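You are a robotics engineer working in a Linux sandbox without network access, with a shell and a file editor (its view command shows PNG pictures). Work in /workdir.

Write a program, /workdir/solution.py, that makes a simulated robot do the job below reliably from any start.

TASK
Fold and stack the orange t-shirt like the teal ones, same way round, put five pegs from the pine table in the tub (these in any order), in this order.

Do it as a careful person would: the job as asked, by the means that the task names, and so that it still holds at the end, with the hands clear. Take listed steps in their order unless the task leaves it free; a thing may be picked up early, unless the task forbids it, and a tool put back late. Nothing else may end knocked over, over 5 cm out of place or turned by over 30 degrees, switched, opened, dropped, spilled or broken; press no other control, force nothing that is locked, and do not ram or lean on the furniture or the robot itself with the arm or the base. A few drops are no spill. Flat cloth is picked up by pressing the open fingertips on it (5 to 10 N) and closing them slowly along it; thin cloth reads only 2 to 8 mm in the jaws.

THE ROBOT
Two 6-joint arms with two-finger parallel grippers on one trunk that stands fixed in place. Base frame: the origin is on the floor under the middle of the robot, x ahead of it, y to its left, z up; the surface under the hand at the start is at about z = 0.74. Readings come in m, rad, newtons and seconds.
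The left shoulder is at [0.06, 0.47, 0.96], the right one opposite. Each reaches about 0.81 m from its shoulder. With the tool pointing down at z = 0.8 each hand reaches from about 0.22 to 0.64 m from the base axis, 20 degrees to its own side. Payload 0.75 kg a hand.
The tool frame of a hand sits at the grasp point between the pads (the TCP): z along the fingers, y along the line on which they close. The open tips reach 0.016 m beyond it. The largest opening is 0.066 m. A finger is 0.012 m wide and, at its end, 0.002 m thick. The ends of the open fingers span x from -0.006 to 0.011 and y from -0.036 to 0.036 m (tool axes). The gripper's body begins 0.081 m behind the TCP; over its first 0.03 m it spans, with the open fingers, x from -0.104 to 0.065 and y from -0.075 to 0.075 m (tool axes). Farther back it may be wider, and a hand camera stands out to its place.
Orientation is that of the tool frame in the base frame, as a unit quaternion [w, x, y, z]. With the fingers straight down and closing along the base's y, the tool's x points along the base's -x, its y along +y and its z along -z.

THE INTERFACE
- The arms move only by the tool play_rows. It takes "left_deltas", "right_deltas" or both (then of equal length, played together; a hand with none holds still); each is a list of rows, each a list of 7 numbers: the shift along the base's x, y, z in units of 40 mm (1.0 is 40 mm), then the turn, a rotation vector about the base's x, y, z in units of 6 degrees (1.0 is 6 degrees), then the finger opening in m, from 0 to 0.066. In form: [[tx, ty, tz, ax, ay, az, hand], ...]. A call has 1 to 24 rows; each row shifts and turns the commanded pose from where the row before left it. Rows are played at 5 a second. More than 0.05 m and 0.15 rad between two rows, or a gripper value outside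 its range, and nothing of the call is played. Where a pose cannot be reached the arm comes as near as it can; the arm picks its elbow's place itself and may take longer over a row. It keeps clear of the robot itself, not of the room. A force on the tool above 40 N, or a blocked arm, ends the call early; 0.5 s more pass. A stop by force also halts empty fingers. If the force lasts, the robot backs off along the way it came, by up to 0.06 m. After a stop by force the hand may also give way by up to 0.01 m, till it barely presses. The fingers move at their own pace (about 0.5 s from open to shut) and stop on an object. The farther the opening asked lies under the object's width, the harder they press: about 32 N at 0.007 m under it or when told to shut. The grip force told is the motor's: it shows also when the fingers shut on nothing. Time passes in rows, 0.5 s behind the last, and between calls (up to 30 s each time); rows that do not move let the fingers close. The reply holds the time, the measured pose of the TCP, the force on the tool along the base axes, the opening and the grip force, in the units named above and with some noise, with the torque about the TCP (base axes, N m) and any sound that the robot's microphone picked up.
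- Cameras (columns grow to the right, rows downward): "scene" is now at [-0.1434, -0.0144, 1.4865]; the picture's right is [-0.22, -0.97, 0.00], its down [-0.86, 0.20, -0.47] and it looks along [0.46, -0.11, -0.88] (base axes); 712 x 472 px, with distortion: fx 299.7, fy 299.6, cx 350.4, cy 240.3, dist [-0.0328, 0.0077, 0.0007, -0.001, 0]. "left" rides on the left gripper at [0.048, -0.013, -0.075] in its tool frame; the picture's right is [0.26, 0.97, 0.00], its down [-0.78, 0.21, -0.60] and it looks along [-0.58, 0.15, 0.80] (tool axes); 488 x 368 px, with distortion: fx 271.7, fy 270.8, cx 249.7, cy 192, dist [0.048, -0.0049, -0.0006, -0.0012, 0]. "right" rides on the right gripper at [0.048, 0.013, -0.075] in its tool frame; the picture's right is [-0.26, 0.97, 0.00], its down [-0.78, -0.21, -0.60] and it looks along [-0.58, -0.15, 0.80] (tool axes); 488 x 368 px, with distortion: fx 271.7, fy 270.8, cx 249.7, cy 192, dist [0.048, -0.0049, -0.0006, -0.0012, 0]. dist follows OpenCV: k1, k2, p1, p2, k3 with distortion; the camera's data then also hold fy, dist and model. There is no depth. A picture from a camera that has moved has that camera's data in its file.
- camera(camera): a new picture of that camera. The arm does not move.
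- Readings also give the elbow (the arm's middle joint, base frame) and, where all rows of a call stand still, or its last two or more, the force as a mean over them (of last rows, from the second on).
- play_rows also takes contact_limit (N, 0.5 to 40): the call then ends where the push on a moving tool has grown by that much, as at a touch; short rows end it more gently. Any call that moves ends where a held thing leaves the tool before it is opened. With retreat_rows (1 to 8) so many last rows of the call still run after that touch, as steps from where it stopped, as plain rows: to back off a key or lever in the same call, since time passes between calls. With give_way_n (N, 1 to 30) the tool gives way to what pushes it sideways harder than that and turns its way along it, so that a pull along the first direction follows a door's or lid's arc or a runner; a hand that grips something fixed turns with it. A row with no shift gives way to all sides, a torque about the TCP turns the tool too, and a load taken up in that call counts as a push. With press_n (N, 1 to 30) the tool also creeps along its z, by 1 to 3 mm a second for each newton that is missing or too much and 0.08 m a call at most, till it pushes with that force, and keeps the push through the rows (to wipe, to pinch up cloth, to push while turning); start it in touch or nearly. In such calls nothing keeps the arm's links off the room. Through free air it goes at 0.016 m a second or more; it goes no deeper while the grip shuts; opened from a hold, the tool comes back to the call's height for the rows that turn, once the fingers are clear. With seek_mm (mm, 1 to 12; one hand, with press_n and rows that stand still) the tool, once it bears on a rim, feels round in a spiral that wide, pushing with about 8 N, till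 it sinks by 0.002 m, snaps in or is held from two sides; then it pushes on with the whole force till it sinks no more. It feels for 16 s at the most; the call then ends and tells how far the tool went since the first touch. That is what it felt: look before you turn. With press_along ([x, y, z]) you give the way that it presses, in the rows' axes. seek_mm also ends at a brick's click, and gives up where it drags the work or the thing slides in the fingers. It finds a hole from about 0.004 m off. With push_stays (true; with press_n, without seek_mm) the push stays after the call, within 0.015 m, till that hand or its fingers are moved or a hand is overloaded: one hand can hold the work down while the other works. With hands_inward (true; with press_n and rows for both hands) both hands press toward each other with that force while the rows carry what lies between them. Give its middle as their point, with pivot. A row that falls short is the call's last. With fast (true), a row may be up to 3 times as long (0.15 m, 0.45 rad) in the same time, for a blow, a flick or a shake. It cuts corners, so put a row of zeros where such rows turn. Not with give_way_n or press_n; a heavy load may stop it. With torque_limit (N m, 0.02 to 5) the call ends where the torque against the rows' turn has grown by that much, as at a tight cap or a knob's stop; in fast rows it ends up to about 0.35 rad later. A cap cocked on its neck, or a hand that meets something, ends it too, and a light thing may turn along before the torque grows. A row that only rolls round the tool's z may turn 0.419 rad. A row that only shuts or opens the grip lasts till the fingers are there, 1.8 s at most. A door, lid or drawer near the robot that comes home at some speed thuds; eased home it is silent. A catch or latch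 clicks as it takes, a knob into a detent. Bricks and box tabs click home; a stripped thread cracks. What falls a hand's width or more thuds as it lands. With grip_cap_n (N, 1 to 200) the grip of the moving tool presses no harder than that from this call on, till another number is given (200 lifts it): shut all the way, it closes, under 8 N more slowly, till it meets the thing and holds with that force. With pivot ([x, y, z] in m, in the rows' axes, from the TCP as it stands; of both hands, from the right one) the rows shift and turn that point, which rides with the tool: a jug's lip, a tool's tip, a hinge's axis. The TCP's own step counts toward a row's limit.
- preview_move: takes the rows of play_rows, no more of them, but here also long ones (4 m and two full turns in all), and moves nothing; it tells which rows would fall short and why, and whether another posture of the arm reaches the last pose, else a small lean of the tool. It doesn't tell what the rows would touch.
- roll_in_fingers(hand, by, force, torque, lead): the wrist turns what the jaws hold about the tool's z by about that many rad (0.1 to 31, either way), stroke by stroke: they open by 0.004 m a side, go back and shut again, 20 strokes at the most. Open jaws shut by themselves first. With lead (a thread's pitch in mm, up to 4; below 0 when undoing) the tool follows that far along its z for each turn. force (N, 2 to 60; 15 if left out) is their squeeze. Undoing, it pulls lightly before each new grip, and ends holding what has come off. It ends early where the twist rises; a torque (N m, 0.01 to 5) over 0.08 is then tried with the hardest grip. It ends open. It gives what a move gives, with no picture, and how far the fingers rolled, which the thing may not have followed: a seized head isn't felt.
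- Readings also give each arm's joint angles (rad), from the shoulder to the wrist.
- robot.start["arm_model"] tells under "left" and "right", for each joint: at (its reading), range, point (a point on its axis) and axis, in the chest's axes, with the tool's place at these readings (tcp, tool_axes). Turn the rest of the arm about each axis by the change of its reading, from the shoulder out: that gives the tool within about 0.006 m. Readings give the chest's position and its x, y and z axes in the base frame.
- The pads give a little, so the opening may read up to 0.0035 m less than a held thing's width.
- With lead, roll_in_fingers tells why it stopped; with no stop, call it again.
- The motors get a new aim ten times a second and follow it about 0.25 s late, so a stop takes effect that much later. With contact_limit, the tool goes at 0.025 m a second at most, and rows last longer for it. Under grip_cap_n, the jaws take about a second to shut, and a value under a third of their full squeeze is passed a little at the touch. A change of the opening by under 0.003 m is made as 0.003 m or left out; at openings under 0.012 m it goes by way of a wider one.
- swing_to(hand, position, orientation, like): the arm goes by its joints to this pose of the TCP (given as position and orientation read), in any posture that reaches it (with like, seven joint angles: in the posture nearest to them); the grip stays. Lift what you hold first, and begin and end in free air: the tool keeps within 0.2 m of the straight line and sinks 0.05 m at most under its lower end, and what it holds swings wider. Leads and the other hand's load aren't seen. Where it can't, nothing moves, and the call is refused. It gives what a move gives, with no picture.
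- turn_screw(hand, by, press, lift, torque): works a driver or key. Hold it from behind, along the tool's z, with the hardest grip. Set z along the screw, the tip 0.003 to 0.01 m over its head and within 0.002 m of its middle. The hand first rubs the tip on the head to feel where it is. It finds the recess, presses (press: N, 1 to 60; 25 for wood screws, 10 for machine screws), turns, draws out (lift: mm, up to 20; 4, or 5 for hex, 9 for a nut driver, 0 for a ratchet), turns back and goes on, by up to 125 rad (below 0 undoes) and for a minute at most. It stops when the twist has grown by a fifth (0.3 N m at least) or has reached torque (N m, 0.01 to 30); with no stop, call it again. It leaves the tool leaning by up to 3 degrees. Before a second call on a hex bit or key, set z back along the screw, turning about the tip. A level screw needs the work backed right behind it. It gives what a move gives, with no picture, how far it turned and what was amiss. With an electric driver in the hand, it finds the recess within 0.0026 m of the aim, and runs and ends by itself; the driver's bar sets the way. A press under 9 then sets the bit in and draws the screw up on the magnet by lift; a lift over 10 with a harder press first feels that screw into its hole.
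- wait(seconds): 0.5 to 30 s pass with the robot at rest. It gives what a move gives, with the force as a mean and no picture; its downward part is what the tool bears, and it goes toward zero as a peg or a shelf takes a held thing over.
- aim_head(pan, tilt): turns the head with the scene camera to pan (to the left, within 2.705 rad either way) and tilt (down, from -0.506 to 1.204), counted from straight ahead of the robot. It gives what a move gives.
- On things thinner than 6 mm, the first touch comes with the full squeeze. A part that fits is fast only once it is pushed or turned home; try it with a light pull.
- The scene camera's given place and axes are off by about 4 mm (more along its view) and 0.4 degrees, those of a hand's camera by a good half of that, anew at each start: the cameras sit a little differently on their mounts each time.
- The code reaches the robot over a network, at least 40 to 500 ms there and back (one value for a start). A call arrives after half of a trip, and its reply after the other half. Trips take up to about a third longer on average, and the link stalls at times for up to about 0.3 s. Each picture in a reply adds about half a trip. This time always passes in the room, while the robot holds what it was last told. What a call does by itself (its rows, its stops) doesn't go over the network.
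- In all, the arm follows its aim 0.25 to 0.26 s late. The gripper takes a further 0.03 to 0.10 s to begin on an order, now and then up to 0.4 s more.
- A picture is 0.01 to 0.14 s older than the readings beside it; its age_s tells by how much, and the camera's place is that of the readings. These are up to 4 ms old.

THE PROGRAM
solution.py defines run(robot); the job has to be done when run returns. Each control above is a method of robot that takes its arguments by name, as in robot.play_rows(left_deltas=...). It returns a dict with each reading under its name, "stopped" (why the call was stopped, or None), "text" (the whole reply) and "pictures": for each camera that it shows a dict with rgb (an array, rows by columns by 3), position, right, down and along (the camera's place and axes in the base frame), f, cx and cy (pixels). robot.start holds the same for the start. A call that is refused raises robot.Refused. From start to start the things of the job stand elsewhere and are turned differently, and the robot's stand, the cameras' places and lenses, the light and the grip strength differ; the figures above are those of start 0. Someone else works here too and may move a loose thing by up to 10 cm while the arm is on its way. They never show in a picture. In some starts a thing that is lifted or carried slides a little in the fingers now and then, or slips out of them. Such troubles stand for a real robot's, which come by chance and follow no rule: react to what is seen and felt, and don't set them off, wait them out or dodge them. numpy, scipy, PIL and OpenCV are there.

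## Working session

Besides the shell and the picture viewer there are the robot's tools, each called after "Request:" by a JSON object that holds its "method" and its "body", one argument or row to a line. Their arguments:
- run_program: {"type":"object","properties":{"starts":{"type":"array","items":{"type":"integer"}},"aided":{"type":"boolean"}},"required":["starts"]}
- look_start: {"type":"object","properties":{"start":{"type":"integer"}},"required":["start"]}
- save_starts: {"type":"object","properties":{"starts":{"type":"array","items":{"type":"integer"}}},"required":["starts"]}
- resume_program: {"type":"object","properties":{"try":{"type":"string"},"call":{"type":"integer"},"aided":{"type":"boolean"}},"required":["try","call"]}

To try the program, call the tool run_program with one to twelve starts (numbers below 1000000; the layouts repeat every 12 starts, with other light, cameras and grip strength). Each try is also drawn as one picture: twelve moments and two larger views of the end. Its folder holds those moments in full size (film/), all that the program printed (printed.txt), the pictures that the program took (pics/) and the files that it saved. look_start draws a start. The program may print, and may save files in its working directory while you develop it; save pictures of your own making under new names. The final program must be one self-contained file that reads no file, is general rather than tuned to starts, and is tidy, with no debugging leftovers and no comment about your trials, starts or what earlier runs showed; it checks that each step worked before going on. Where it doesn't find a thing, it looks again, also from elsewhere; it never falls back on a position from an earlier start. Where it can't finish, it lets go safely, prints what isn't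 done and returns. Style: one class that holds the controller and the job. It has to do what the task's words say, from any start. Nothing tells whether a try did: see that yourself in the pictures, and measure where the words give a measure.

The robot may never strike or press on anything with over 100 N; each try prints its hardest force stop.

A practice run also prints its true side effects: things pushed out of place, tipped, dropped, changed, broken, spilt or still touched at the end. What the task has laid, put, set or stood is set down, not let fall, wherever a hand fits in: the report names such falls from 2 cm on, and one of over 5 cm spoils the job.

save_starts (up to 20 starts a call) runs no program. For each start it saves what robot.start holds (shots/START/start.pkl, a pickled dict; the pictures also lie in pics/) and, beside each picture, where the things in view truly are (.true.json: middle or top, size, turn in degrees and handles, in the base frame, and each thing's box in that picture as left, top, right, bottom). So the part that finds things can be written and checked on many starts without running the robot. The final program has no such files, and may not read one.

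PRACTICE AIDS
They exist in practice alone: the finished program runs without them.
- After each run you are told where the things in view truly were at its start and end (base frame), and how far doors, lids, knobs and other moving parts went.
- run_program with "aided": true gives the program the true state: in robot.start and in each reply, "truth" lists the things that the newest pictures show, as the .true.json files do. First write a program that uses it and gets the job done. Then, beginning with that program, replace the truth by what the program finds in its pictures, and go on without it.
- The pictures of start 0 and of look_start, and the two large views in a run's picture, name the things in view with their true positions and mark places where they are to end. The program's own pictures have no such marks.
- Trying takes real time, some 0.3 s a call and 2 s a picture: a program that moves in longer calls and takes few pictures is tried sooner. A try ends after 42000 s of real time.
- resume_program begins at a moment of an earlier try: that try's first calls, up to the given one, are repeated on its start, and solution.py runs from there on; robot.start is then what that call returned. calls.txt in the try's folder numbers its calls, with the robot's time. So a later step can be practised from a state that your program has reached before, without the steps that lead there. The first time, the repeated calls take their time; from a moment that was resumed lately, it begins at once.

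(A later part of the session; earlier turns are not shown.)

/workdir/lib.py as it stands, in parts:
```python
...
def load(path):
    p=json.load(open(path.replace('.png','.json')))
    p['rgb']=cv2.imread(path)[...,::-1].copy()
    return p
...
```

```bash
cd /workdir; cat dev/base.py; cat dev/e2.py
```

```text
import numpy as np, time, cv2
from scipy.spatial.transform import Rotation as Rot
DOWN=Rot.from_matrix(np.diag([-1.,1,-1]))
TABLE=0.74
TIP=0.016
D=np.radians
SH={'left':np.array([0.06,0.47,0.96]),'right':np.array([0.06,-0.47,0.96])}
HALF=np.array([[0,0],[0,0.1665],[0.268,0.1665],[0.253,0.203],[0.347,0.257],[0.41,0.142],[0.452,0.055],[0.435,0]])
LOG=open('log.txt','w')
def say(*a):
    print(*a,file=LOG,flush=True)
def orient(yaw,lean=(0,0)):
    return Rot.from_rotvec([lean[1],-lean[0],0])*Rot.from_euler('z',yaw)*DOWN
def unit(a): return np.array([np.cos(a),np.sin(a)])
def ang(v): return float(np.arctan2(v[1],v[0]))
def perp(v): return np.array([-v[1],v[0]])
def xyz(p,h): return np.array([p[0],p[1],TABLE+h])
def project(p,P):
    d=np.asarray(P,float)-np.asarray(p['position'])
    z=np.maximum(d@np.asarray(p['along']),1e-3); x=d@np.asarray(p['right'])/z; y=d@np.asarray(p['down'])/z
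    k1,k2,p1,p2,k3=p['dist']; r=np.minimum(x*x+y*y,4); s=1+k1*r+k2*r*r+k3*r**3
    return np.stack([p['f']*(x*s+2*p1*x*y+p2*(r+2*x*x))+p['cx'],p['fy']*(y*s+p1*(r+2*y*y)+2*p2*x*y)+p['cy']],-1)
class View:
    def __init__(s,p):
        s.p=p; s.rgb=cv2.GaussianBlur(p['rgb'].astype(np.float32),(0,0),0.6)+4
        g=np.stack(np.meshgrid(np.arange(0.25,0.8,0.005),np.arange(-0.6,0.6,0.005)),-1)
        a,b,l=s.chroma(g,0); m=(b<-0.12)&(a>-0.05)&(a<0.36)
        s.a0,s.b0,s.l0=np.median(a[m]),np.median(b[m]),np.median(l[m])
    def chroma(s,xy,h):
        uv=project(s.p,np.concatenate([xy,np.broadcast_to(TABLE+np.asarray(h),xy.shape[:-1])[...,None]],-1)).astype(np.float32)
        c=cv2.remap(s.rgb,uv[...,0],uv[...,1],cv2.INTER_LINEAR,borderValue=(4,4,4))
        return np.log(c[...,0]/c[...,1]),np.log(c[...,2]/c[...,1]),c.mean(-1)
    def edges(s,pts,nrm,h,back=0.03,out=0.03):
        t=np.arange(-back,out+0.008,0.001)
        a,b,l=s.chroma(pts[:,None]+t[None,:,None]*nrm[:,None],h); o=(a-s.a0)/0.4
        free=(np.abs(o)<0.35)&(b<s.b0+0.15)|(o<-1.1)
        res=np.full(len(pts),np.nan)
        for i in range(len(pts)):
            k=np.nonzero((o[i,:-8]>=0.5)&(o[i,1:-7]<0.5))[0]
            if len(k):
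                k=k[np.argmin(np.abs(t[k]))]
                if free[i,k+4:k+8].all(): res[i]=t[k]+0.001*(o[i,k]-0.5)/(o[i,k]-o[i,k+1])
        return res
def outline(poly,step=0.012):
    P=[];N=[]
    for a,b in zip(poly[:-1],poly[1:]):
        L=np.linalg.norm(b-a); n=max(1,int(L/step)); d=(b-a)/L
        for k in range(n): P.append(a+(b-a)*(k+0.5)/n); N.append(perp(d))
    return np.array(P),np.array(N)
class Ctl:
    def __init__(s,robot):
        s.robot=robot; s.r=robot.start; s.cmd={}; s.grip={}; s.t0=time.time(); s.truth=robot.start.get('truth') or []; s.known={}
        s.note()
        for h in ('left','right'):
            s.cmd[h]=s.pose(h); s.grip[h]=0.066 if s.r[h+'_opening']>0.06 else (0 if s.r[h+'_gripper_force']>3 else s.r[h+'_opening'])
    def note(s):
        for t in s.truth:
            if t['name'].startswith('folded') and t['centre'][2]>0.76: s.known['pile']=t
    def pose(s,h):
        q=s.r[h+'_orientation']; return np.array(s.r[h+'_position']),Rot.from_quat([q[1],q[2],q[3],q[0]])
    def tip(s,h):
        p,R=s.pose(h); return p+R.apply([0,0,TIP])
    def ctip(s,h):
        p,R=s.cmd[h]; return p+R.apply([0,0,TIP])
    def log(s,h,tag=''):
        p,R=s.pose(h); c,Q=s.cmd[h]
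        say(f"{tag:8s} t={s.r['time_s']:.1f} rt={time.time()-s.t0:.0f} {h[0]} tip={np.round(s.tip(h),4).tolist()} err={np.round((s.tip(h)-s.ctip(h))*1e3).tolist()} rot={np.round(np.degrees((R*Q.inv()).as_rotvec()),1).tolist()} F={s.r[h+'_contact_force']} o={s.r[h+'_opening']} g={s.r[h+'_gripper_force']} q={s.r[h+'_joint angles']} {s.r['stopped'] or ''}")
    def rows(s,h,way):
        p,R=s.cmd[h]; out=[]
        for t,Q,o in way:
            q=t-Q.apply([0,0,TIP])
            out.append([*((q-p)/0.04),*((Q*R.inv()).as_rotvec()/D(6)),float(o)]); p,R=q,Q
        return [[float(x) for x in r] for r in out],(p,R)
    def play(s,ways,tag='',**kw):
        n=max(len(w) for w in ways.values())
        ways={h:w+[w[-1]]*(n-len(w)) for h,w in ways.items()}
        for i in range(0,n,24):
            a={}
            for h,w in ways.items():
                a[h+'_deltas'],s.cmd[h]=s.rows(h,w[i:i+24]); s.grip[h]=w[i:i+24][-1][2]
            s.r=s.robot.play_rows(**a,**kw)
            for h in ways: s.log(h,tag)
            for l in s.r['text'].split('\n'):
                if 'short' in l or 'sound' in l or 'heard' in l: say('   !!',l)
            if s.r['stopped']:
                for h in ways: s.cmd[h]=s.pose(h)
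                return False
        return True
    def line(s,h,pts,step=0.04,turn=0.13,start=None):
        t0,R0,o0=start or (s.ctip(h),s.cmd[h][1],s.grip[h]); out=[]
        for t,R,o in pts:
            R=R0 if R is None else R; o=o0 if o is None else o; t=t0 if t is None else np.asarray(t,float)
            rv=(R*R0.inv()).as_rotvec()
            n=max(1,int(np.ceil(max(np.linalg.norm(t-t0)/step,np.linalg.norm(rv)/turn)-1e-6)))
            for k in range(1,n+1): out.append((t0+(t-t0)*k/n,Rot.from_rotvec(rv*k/n)*R0,o))
            t0,R0,o0=t,R,o
        return out
    def go(s,h,*pts,step=0.04,tag='go',**kw):
        return s.play({h:s.line(h,pts,step)},tag,**kw)
    def look(s,*cams):
        for c in cams:
            r=s.robot.camera(camera=c); s.truth=r.get('truth') or s.truth; s.note()
            if c=='scene': s.view=View(r['pictures'][c])
        return r
    def shirt(s,tag=''):
        for t in s.truth or []:
            if t['name'].startswith('orange'):
                if hasattr(s,'o'): say('   SHIRT',tag,'own',[s.uv(c) for c in t['own_corners']],'neck',s.uv(t['neck']),'top',t['top_z'],'open',t['lies_open'],'centre',s.uv(t['centre']),'corners',[s.uv(c)[:2] for c in t['corners']])
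                return t
    def setframe(s,o,a):
        s.o=np.array(o); s.a=a; s.u=unit(a); s.v=perp(s.u)
    def frame(s):
        c=np.array(s.shirt()['own_corners'])[:,:2]; v=c[1]-c[0]
        s.setframe((c[0]+c[1])/2,ang(v)-np.pi/2)
    def fit(s,P,N,h=0.003):
        for reach in (0.04,0.03,0.02,0.01,0.01):
            M=np.array([s.u,s.v]); p=s.o+P@M; n=N@M
            d=s.view.edges(p,n,h,reach,reach); k=~np.isnan(d); c=p.mean(0)
            A=np.c_[n,(p-c)[:,0]*n[:,1]-(p-c)[:,1]*n[:,0]][k]; w=np.ones(k.sum())
            for _ in range(5):
                x=np.linalg.solve((A.T*w)@A+1e-4*np.eye(3),(A.T*w)@d[k]); w=1/(1+((A@x-d[k])/0.003)**2)
            r=s.o-c; s.setframe(c+x[:2]+r*np.cos(x[2])+perp(r)*np.sin(x[2]),s.a+x[2])
        say('   FIT',np.round(s.o,4),round(np.degrees(s.a),1),k.mean().round(2),np.sqrt(np.mean((A@x-d[k])**2)).round(4))
    def side(s,sg,v=0.095,us=np.arange(0.04,0.42,0.02)):
        p=np.array([s.xy(u,sg*v) for u in us])
        return us,v+s.view.edges(p,np.tile(sg*s.v,(len(us),1)),0.008,0.05,0.07)
    def xy(s,u,v): return s.o+u*s.u+v*s.v
    def uv(s,p):
        d=np.array(p[:2])-s.o; return [round(float(d@s.u),3),round(float(d@s.v),3),round(p[2]-TABLE,3)]
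    def lean_for(s,hand,p,h,dirn=None,base=(0,0),reach=0.585):
        rad=p-SH[hand][:2]; rad/=np.linalg.norm(rad)
        dirn=rad if dirn is None else dirn*np.sign(dirn@rad)
        for k in np.arange(0,0.9,0.02):
            L=np.array(base)+dirn*k
            if np.linalg.norm(xyz(p,h)-orient(0,L).apply([0,0,0.216])-SH[hand])<reach: break
        return L
    def pinch(s,h,p,R,w,h0=0.002,push=0.016,close=(0,),hover=0.09,pic=False):
        s.go(h,(xyz(p,hover),R,w),(xyz(p,0.02+h0),R,w),tag='above')
        if pic: s.look(h)
        e=xyz(p,0)-s.tip(h); e[2]=0
        s.go(h,(xyz(p,h0-push)+e*0.8,R,w),step=0.012,tag='down')
        for _ in range(3):
            if s.r[h+'_contact_force'][2]>10: break
            s.go(h,(s.ctip(h)-[0,0,0.005],R,w),tag='more')
        c=s.ctip(h)
        s.play({h:[(c,R,w*k) for k in close]},'close')
    def arc(s,h,p1,yaw0,yaw1,lean0,lean1,height,end,n=11):
        p0=s.ctip(h)[:2]; way=[(xyz(p0,0.012),None,0)]; h0=0.012
        for k in range(1,n+1):
            f=k/n; g=(1-np.cos(np.pi*f))/2*0.5+f*0.5
            p=p0+(p1-p0)*g; z=h0+(end-h0)*f+(height-(h0+end)/2)*np.sin(np.pi*f)
            L=s.lean_for(h,p,z,base=np.array(lean0)+(np.array(lean1)-np.array(lean0))*f,reach=0.592)
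            way.append((xyz(p,z),orient(yaw0+(yaw1-yaw0)*f,L),0))
        return s.line(h,way,step=0.047,turn=0.147)
    def park(s):
        s.go('right',(xyz((0.26,-0.48),0.28),orient(0),None),tag='park',step=0.048)
    def variant(s,starts):
        return starts.index(START[tuple(s.robot.start['right_position'])])
def release(s,h,fwd,V,end):
    c=s.ctip(h); R=s.cmd[h][1]; c=c.copy(); c[2]+=np.clip(TABLE+end-s.tip(h)[2],-0.012,0.012)*0.7
    s.play({h:[(c,R,V['ro'])]},'open')
    s.go(h,(c+np.r_[fwd*V['sweep'],0.004],None,None),(c+np.r_[fwd*(V['sweep']+0.005),0.04],None,None),(c+np.r_[fwd*0.0,0.11],None,None),step=0.025,tag='away')
def side(s,sg,V):
    h='right'; w=V['w']; L=V['L']
    lo,hi=HALF[3]*[1,sg],HALF[4]*[1,sg]; e=lo+(hi-lo)*V['at']; n=np.array([0.5,-sg*0.866])
    a=e+n*(L-w/2); m=e+n*L; y0=sg*D(30)
    b=np.array([m[0]+V['du'],2*sg*V['line']-m[1]+sg*w/2*0.8-sg*0.004])
    l0=s.lean_for(h,s.xy(*a),0.05,unit(s.a+y0))
    s.pinch(h,s.xy(*a),orient(s.a+y0,l0),w)
    s.look(h)
    s.play({h:s.arc(h,s.xy(*b),s.a+y0,s.a-y0,l0,s.v*sg*V['lean'],V['hf']*abs(m[1]-sg*V['line']),0.016)},'arc')
    release(s,h,-sg*s.v,V,0.018)
    s.park(); s.look('scene')
def half(s,V):
    h='right'; w=V['hw']; L=V['hL']
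    if V['opt']==1:
        a=s.xy(L-w/2,0); b=s.xy(0.43-L-w/2*0.8+0.004,0); fwd=s.u
        l0=-s.u*D(15) if a[0]<0.27 else np.zeros(2); l1=np.zeros(2)
    else:
        a=s.xy(0.435-L+w/2,0); b=s.xy(L+w/2*0.8-0.004,0); fwd=-s.u
        l0=s.lean_for(h,a,0.03,reach=0.595); l1=np.zeros(2)
    y=s.a+np.pi/2
    s.pinch(h,a,orient(y,l0),w,hover=0.07)
    s.look(h)
    s.play({h:s.arc(h,b,y,y,l0,l1,V['hh'],0.025,n=14)},'arc')
    s.look('scene')
    release(s,h,fwd,dict(V,sweep=0.025),0.028)
    s.park(); s.look('scene'); s.shirt('half')
def closeup(s,p):
    s.go('right',(xyz(p-[0.03,0],0.2),orient(0,(-D(12),0)),0.066)); s.look('right')
def run(robot):
    s=Ctl(robot); s.frame()
    k=s.variant([0,1,7,8,12,13,19,20,24,25,31,32])
    V=dict(w=0.03,L=0.022,at=0.5,du=0.015,line=0.097,lean=D(35),hf=0.6,ro=0.012,sweep=0.04,opt=1+k%2,hw=0.036,hL=0.026,hh=0.13)
    V.update([{},dict(du=0.03),dict(L=0.016),dict(w=0.022,L=0.016),dict(hf=0.9),dict(hf=0.4,hh=0.09),dict(at=0.3,hh=0.09),dict(at=0.7,hh=0.18),dict(ro=0.025,hh=0.18),dict(lean=0),dict(lean=D(48),hw=0.045,hL=0.032),dict(du=0.03,hf=0.9,hw=0.025,hL=0.02)][k])
    say(V)
    s.play({'left':s.line('left',[(xyz((0.42,0.06),0.13),orient(-np.pi/2,(0,-D(10))),0.066)]),'right':s.line('right',[(xyz((0.26,-0.48),0.28),orient(0),None)])},'obs')
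    s.look('scene')
    P,N=outline(HALF); s.fit(np.r_[P,P*[1,-1]],np.r_[N,N*[1,-1]]); s.shirt('start')
    side(s,-1,V); s.shirt('right raw')
    s.fit(np.r_[P,P[-4:]*[1,-1]],np.r_[N,N[-4:]*[1,-1]]); s.shirt('right'); say('   EDGE R',np.round(s.side(-1)[1],3).tolist())
    side(s,1,V); s.shirt('left raw')
    us,r=s.side(-1); us,l=s.side(1); m=(l-r)/2; ok=~np.isnan(m); say('   EDGE R',np.round(r,3).tolist(),'\n   EDGE L',np.round(l,3).tolist())
    b,a=np.polyfit(us[ok],m[ok],1); s.setframe(s.xy(0,a),s.a+b)
    d=s.view.edges(np.array([s.xy(0.435,v) for v in (-0.01,0,0.01)]),np.tile(s.u,(3,1)),0.003); s.setframe(s.xy(np.nan_to_num(np.nanmedian(d)),0),s.a)
    s.shirt('left'); s.look('left')
    half(s,V); s.look('left')
    closeup(s,s.xy(0.33 if V['opt']==1 else 0.11,0))
```

View /workdir/start0/pics/000_scene.png

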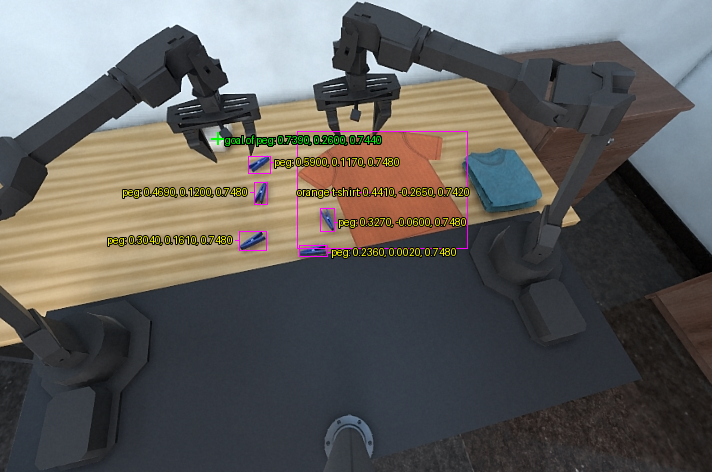

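```bash
cd /workdir; ls runs/006_start0 runs/006_start0/pics; cat runs/006_start0/log.txt | cut -c1-260 | head -60; cat shots/0/pics/000_scene.true.json | head -c 3500
```

```text
runs/006_start0:
calls.txt
film
film.png
log.txt
pics
printed.txt
solution.py

runs/006_start0/pics:
000_left.json
000_left.png
000_right.json
000_right.png
000_scene.json
000_scene.png
002_scene.json
002_scene.png
007_right.json
007_right.png
013_scene.json
013_scene.png
018_right.json
018_right.png
024_scene.json
024_scene.png
025_left.json
025_left.png
031_right.json
031_right.png
034_scene.json
034_scene.png
039_scene.json
039_scene.png
040_left.json
040_left.png
042_right.json
042_right.png
{'w': 0.03, 'L': 0.022, 'at': 0.5, 'du': 0.015, 'line': 0.097, 'lean': np.float64(0.6108652381980153), 'hf': 0.6, 'ro': 0.012, 'sweep': 0.04, 'opt': 1, 'hw': 0.036, 'hL': 0.026, 'hh': 0.13}
obs      t=3.2 rt=5 l tip=[0.4146, 0.0631, 0.8719] err=[-5.0, 3.0, 2.0] rot=[0.3, 1.8, -0.2] F=[-16.7, 16.5, -1.2] o=0.0659 g=0.1 q=[0.798, 0.646, 0.0, 1.192, 0.152, 1.208, -0.822] 
obs      t=3.2 rt=5 r tip=[0.2618, -0.4821, 1.0246] err=[2.0, -2.0, 5.0] rot=[0.8, 0.3, 0.0] F=[12.1, 1.3, 3.8] o=0.0659 g=0.1 q=[-0.073, -0.517, 0.0, 2.121, 0.014, 1.545, -0.075] 
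   FIT [ 0.2051 -0.2831] 6.1 0.79 0.0023
   SHIRT start own [[0.005, -0.172, 0.002], [0.005, 0.16, 0.002], [0.352, 0.246, 0.003], [0.351, -0.26, 0.003]] neck [0.44, -0.007, 0.002] top 0.747 open 1.0 centre [0.237, -0.007, 0.002] corners [[0.005, -0.172], [0.351, -0.26], [0.352, 0.246], [0.005, 0.16]]
above    t=6.2 rt=10 r tip=[0.5293, -0.4748, 0.7687] err=[-1.0, -1.0, 7.0] rot=[0.7, -0.7, 0.1] F=[4.3, -0.5, 5.6] o=0.03 g=0.1 q=[-0.016, 0.641, 0.0, 1.576, 0.014, 0.915, 0.391] 
down     t=7.6 rt=25 r tip=[0.5312, -0.4747, 0.7419] err=[-0.0, -2.0, 16.0] rot=[0.5, -1.0, 0.0] F=[-15.2, -0.3, 18.2] o=0.03 g=0.6 q=[-0.014, 0.7, 0.0, 1.574, 0.014, 0.852, 0.393] 
close    t=8.6 rt=48 r tip=[0.5329, -0.4745, 0.7418] err=[1.0, -2.0, 16.0] rot=[0.5, -1.3, 0.1] F=[-9.7, -0.5, 17.6] o=0.0032 g=32.5 q=[-0.014, 0.7, 0.0, 1.571, 0.012, 0.848, 0.393] 
arc      t=11.8 rt=121 r tip=[0.5246, -0.2426, 0.7581] err=[-4.0, -3.0, 2.0] rot=[1.1, 0.7, -0.5] F=[-20.3, -15.7, 4.5] o=0.0029 g=31.6 q=[0.653, 1.087, 0.0, 0.859, -0.489, 1.548, 0.127] 
open     t=12.8 rt=140 r tip=[0.5255, -0.2419, 0.7576] err=[-3.0, -2.0, 2.0] rot=[0.9, 0.9, -0.0] F=[-20.3, -17.7, 4.3] o=0.012 g=0.1 q=[0.653, 1.093, 0.0, 0.85, -0.492, 1.552, 0.119] 
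away     t=14.9 rt=161 r tip=[0.5234, -0.2407, 0.8467] err=[-5.0, -1.0, -19.0] rot=[-0.3, 2.5, -0.1] F=[25.5, 20.8, -3.8] o=0.012 g=0.1 q=[0.656, 0.986, 0.0, 0.761, -0.497, 1.756, 0.01] 
park     t=17.3 rt=166 r tip=[0.2638, -0.4813, 1.0245] err=[4.0, -1.0, 5.0] rot=[0.6, 0.3, 0.3] F=[9.7, -0.2, 3.6] o=0.012 g=0.1 q=[-0.066, -0.51, 0.0, 2.117, 0.01, 1.541, -0.073] 
   SHIRT right raw own [[0.015, -0.069, 0.006], [0.013, 0.158, 0.002], [0.356, 0.232, 0.001], [0.362, 0.048, 0.012]] neck [0.438, -0.022, 0.002] top 0.767 open 0.77 centre [0.239, 0.018, 0.005] corners [[0.006, -0.085], [0.428, -0.11], [0.356, 0.232], [0.013, 
   FIT [ 0.2046 -0.2868] 4.7 0.79 0.0018
   SHIRT right own [[0.017, -0.065, 0.006], [0.01, 0.162, 0.002], [0.352, 0.244, 0.001], [0.362, 0.06, 0.012]] neck [0.439, -0.008, 0.002] top 0.767 open 0.77 centre [0.239, 0.027, 0.005] corners [[0.009, -0.081], [0.431, -0.096], [0.352, 0.244], [0.01, 0.162]
   EDGE R [0.08, 0.08, 0.082, 0.082, 0.082, 0.083, 0.083, 0.082, 0.083, 0.083, 0.084, 0.084, 0.084, 0.085, 0.086, 0.087, 0.087, 0.089, 0.09]
above    t=21.3 rt=173 r tip=[0.4884, -0.0409, 0.7681] err=[-0.0, -2.0, 6.0] rot=[1.0, 0.3, -0.1] F=[3.5, 3.4, 4.3] o=0.0298 g=0.0 q=[0.789, 1.045, 0.0, 0.784, -0.007, 1.187, 0.187] 
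down     t=22.7 rt=186 r tip=[0.4907, -0.0388, 0.7442] err=[2.0, -2.0, 18.0] rot=[1.5, -0.5, -0.1] F=[-14.7, -15.3, 16.4] o=0.0298 g=0.1 q=[0.789, 1.082, 0.0, 0.794, -0.009, 1.122, 0.187] 
close    t=23.7 rt=206 r tip=[0.4942, -0.0398, 0.7441] err=[5.0, -3.0, 18.0] rot=[1.4, -1.0, -0.1] F=[-16.2, -18.7, 14.6] o=0.0029 g=32.2 q=[0.785, 1.087, 0.0, 0.787, -0.017, 1.121, 0.188] 
arc      t=27.0 rt=260 r tip=[0.5277, -0.2694, 0.7597] err=[-2.0, -0.0, 4.0] rot=[-0.1, -0.8, -0.0] F=[-8.2, 0.0, 4.4] o=0.0027 g=32.5 q=[0.162, 0.78, 0.0, 1.497, 0.77, 0.958, 0.112] 
open     t=28.3 rt=279 r tip=[0.5273, -0.2699, 0.7589] err=[-3.0, -1.0, 4.0] rot=[0.1, -0.4, -0.4] F=[-1.4, -0.1, 4.8] o=0.0124 g=0.1 q=[0.159, 0.784, 0.0, 1.497, 0.775, 0.962, 0.115] 
away     t=30.7 rt=300 r tip=[0.5232, -0.2733, 0.8471] err=[-7.0, -4.0, -18.0] rot=[-0.1, 2.0, -0.8] F=[-1.0, -0.5, -8.8] o=0.0124 g=0.0 q=[0.154, 0.616, 0.0, 1.466, 0.682, 1.14, 0.3] 
park     t=32.9 rt=303 r tip=[0.2658, -0.4786, 1.0227] err=[6.0, 1.0, 3.0] rot=[1.3, 0.1, -0.0] F=[10.0, 0.3, 3.4] o=0.0124 g=0.1 q=[-0.065, -0.506, 0.0, 2.119, 0.021, 1.532, -0.066] 
   SHIRT left raw own [[0.021, -0.064, 0.006], [0.013, 0.077, 0.006], [0.357, -0.032, 0.02], [0.36, 0.066, 0.015]] neck [0.439, 0.009, 0.002] top 0.773 open 0.53 centre [0.241, 0.008, 0.008] corners [[0.013, -0.082], [0.435, -0.08], [0.428, 0.1], [0.008, 0.092
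   EDGE R [0.08, 0.079, 0.08, 0.08, 0.078, 0.078, 0.077, 0.076, 0.076, 0.075, 0.076, 0.076, 0.075, 0.076, 0.075, 0.076, 0.075, 0.076, 0.076] 
   EDGE L [0.099, 0.1, 0.101, 0.101, 0.103, 0.102, 0.102, 0.103, 0.103, 0.105, 0.104, 0.105, 0.106, 0.105, 0.106, 0.107, 0.108, 0.109, 0.11]
   SHIRT left own [[0.017, -0.074, 0.006], [0.011, 0.068, 0.006], [0.353, -0.048, 0.02], [0.358, 0.049, 0.015]] neck [0.435, -0.009, 0.002] top 0.773 open 0.53 centre [0.238, -0.006, 0.008] corners [[0.008, -0.091], [0.43, -0.098], [0.427, 0.082], [0.007, 0.08
above    t=36.8 rt=309 r tip=[0.2149, -0.2793, 0.772] err=[0.0, -3.0, 10.0] rot=[0.6, 0.7, -0.4] F=[3.7, 0.1, 5.3] o=0.0363 g=0.0 q=[0.738, 0.251, 0.0, 2.344, 0.248, 0.777, -1.127] 
down     t=38.5 rt=322 r tip=[0.2143, -0.2761, 0.748] err=[-1.0, -2.0, 22.0] rot=[0.9, 0.6, -0.7] F=[-1.9, -1.8, 6.1] o=0.0355 g=0.1 q=[0.745, 0.333, 0.0, 2.344, 0.278, 0.691, -1.152] stopped in row 4 (right hand): the force on the tool passed its limit at 42 
more     t=39.2 rt=337 r tip=[0.2144, -0.2762, 0.7475] err=[0.0, -0.0, 5.0] rot=[0.3, -0.0, -0.1] F=[-5.5, -7.2, 18.7] o=0.0353 g=0.0 q=[0.756, 0.333, 0.0, 2.344, 0.258, 0.688, -1.134] 
close    t=40.2 rt=351 r tip=[0.2155, -0.2765, 0.745] err=[1.0, -0.0, 2.0] rot=[0.4, -0.3, -0.1] F=[-1.7, -2.7, 7.5] o=0.0 g=23.2 q=[0.756, 0.34, 0.0, 2.344, 0.257, 0.675, -1.134] 
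arc      t=44.0 rt=369 r tip=[0.5956, -0.236, 0.7615] err=[-3.0, 1.0, -3.0] rot=[0.2, 0.4, 0.2] F=[-27.7, -11.5, 2.2] o=0.0 g=23.4 q=[0.41, 1.091, 0.0, 0.71, 0.005, 1.347, -1.269] 
open     t=45.4 rt=372 r tip=[0.597, -0.2363, 0.761] err=[-1.0, 1.0, -9.0] rot=[0.1, 0.3, 0.2] F=[3.8, 2.4, 0.9] o=0.012 g=0.1 q=[0.41, 1.098, 0.0, 0.7, 0.003, 1.349, -1.269] 
away     t=46.4 rt=374 r tip=[0.6129, -0.2336, 0.7678] err=[14.0, 4.0, -112.0] rot=[0.2, 0.2, 0.2] F=[-27.5, -10.1, 3.6] o=0.012 g=0.0 q=[0.403, 1.23, 0.0, 0.41, 0.003, 1.504, -1.274] 
   !! right hand out of reach, approached as far as the arm can: row 2 (row 2: joint 2 at its end (1 is at the shoulder); short by 0.008 m and 0.0 rad)
park     t=49.7 rt=412 r tip=[0.2815, -0.4781, 0.9107] err=[22.0, 2.0, -109.0] rot=[-0.9, 0.7, 0.9] F=[12.4, -0.2, -1.3] o=0.012 g=0.0 q=[-0.019, -0.337, 0.0, 2.381, -0.017, 1.112, -0.028] 
   SHIRT half own [[0.011, -0.072, 0.006], [0.006, 0.07, 0.006], [0.282, -0.07, 0.027], [0.326, -0.013, 0.006]] neck [0.413, -0.003, 0.015] top 0.789 open 0.48 centre [0.224, -0.01, 0.01] corners [[0.002, -0.089], [0.354, -0.092], [0.444, 0.036], [0.002, 0.085
go       t=52.4 rt=418 r tip=[0.5207, -0.2448, 0.829] err=[16.0, -1.0, -111.0] rot=[-1.2, 0.2, 0.7] F=[-21.0, -10.7, -0.4] o=0.0657 g=0.1 q=[0.426, 0.853, 0.0, 0.963, 0.066, 1.531, 0.405] 
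{"time_s": 0.0, "things": [{"name": "orange t-shirt", "centre": [0.441, -0.265, 0.742], "corners": [[0.228, -0.454, 0.742], [0.582, -0.504, 0.743], [0.529, -0.001, 0.743], [0.193, -0.123, 0.742]], "top_z": 0.747, "own_corners": [[0.228, -0.454, 0.742], [0.193, -0.123, 0.742], [0.529, -0.001, 0.743], [0.582, -0.504, 0.743]], "lies_open": 1.0, "neck": [0.643, -0.243, 0.742], "box": [297, 131, 467, 248]}, {"name": "peg", "centre": [0.304, 0.161, 0.748], "size": [0.072, 0.022, 0.016], "yaw": 112.0, "tilt": 0, "foot_top_z": [0.74, 0.756], "box": [239, 231, 266, 250]}, {"name": "peg tub", "top": [0.739, 0.26, 0.744], "size": [0.104, 0.104], "yaw": 75.0}, {"name": "peg", "centre": [0.327, -0.06, 0.748], "size": [0.072, 0.022, 0.016], "yaw": -169.0, "tilt": 0, "foot_top_z": [0.74, 0.756], "box": [320, 208, 334, 231]}, {"name": "peg", "centre": [0.59, 0.117, 0.748], "size": [0.072, 0.022, 0.016], "yaw": -60.0, "tilt": 0, "foot_top_z": [0.74, 0.756], "box": [248, 156, 270, 173]}, {"name": "peg", "centre": [0.236, 0.002, 0.748], "size": [0.072, 0.022, 0.016], "yaw": 89.0, "tilt": 0, "foot_top_z": [0.74, 0.756], "box": [299, 245, 327, 256]}, {"name": "peg", "centre": [0.469, 0.12, 0.748], "size": [0.072, 0.022, 0.016], "yaw": -23.0, "tilt": 0, "foot_top_z": [0.74, 0.756], "box": [254, 182, 267, 204]}]}
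```

```bash
cd /workdir; BOX=0.15,0.75,-0.8,0.1 RES=0.0015 python mont.py pics/m.png o 2 006_start0 ; ls pics | head -50
```

```text
m.png
```

View /workdir/pics/m.png

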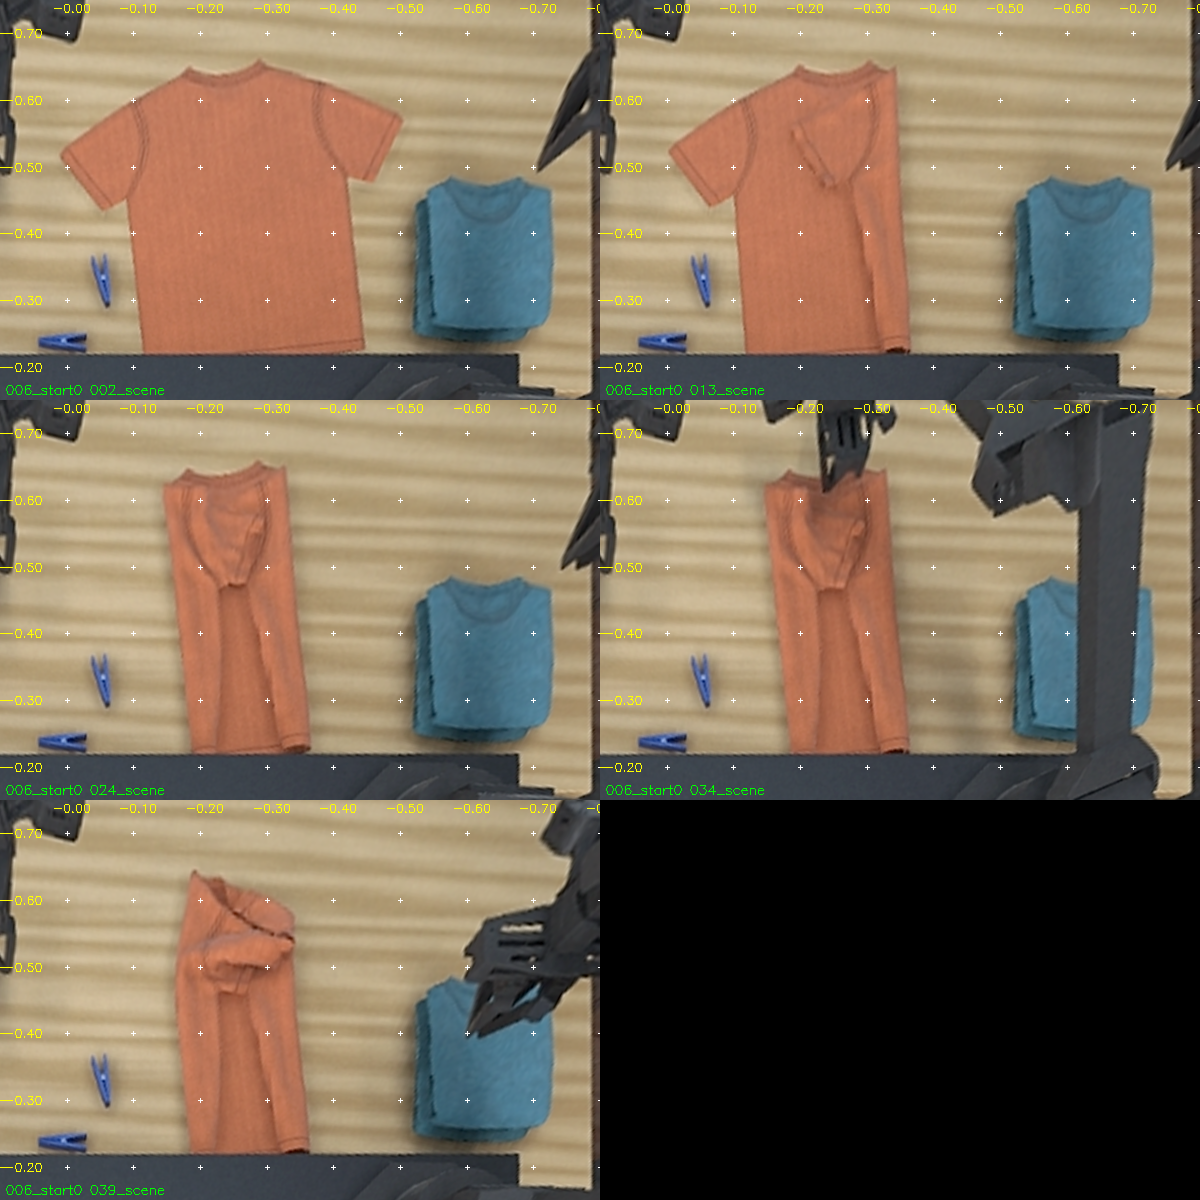

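```bash
cd /workdir; python mont.py pics/m.png lr 3 006_start1:0,1,-1 006_start8:0,1,-1 006_start13:0,1,-1; python - <<'E'
import pickle
s=pickle.load(open('shots/0/start.pkl','rb'))
print(s.keys()); print(s['arm_model']['right'])
E
```

```text
dict_keys(['stopped', 'text', 'time_s', 'left_position', 'left_orientation', 'left_contact_force', 'left_torque', 'left_opening', 'left_gripper_force', 'left_joint angles', 'left_elbow', 'right_position', 'right_orientation', 'right_contact_force', 'right_torque', 'right_opening', 'right_gripper_force', 'right_joint angles', 'right_elbow', 'chest position', 'chest axes', 'head pan, tilt', 'pictures', 'arm_model'])
{'at': [0.89431, 0.2351, 0.0, 1.26362, 0.00035, 1.6544, 0.89361], 'range': [[-3.05433, 3.05433], [-1.81514, 1.22173], [0.0, 0.0], [0.03491, 3.10669], [-3.05433, 3.05433], [-1.8326, 2.19911], [-3.05433, 3.05433]], 'point': [[0.06, -0.47, -0.0481], [0.06, -0.47, 0.0], [0.06, -0.47, 0.0], [0.14, -0.3704, 0.2779], [0.2649, -0.2148, 0.2923], [0.3273, -0.137, 0.2995], [0.3265, -0.138, 0.1948]], 'axis': [[0.0, 0.0, 1.0], [-0.7798, 0.626, 0.0], [0.0, 0.0, 0.0], [-0.7798, 0.626, 0.0], [0.6244, 0.7778, 0.072], [-0.7798, 0.626, 0.0003], [-0.0075, -0.0088, -0.9999]], 'slides': [False, False, False, False, False, False, False], 'tcp': [0.3259, -0.1388, 0.0998], 'tool_axes': [[-1.0, 0.0001, 0.0067], [0.0001, 1.0, -0.0088], [-0.0067, -0.0088, -0.9999]]}
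```

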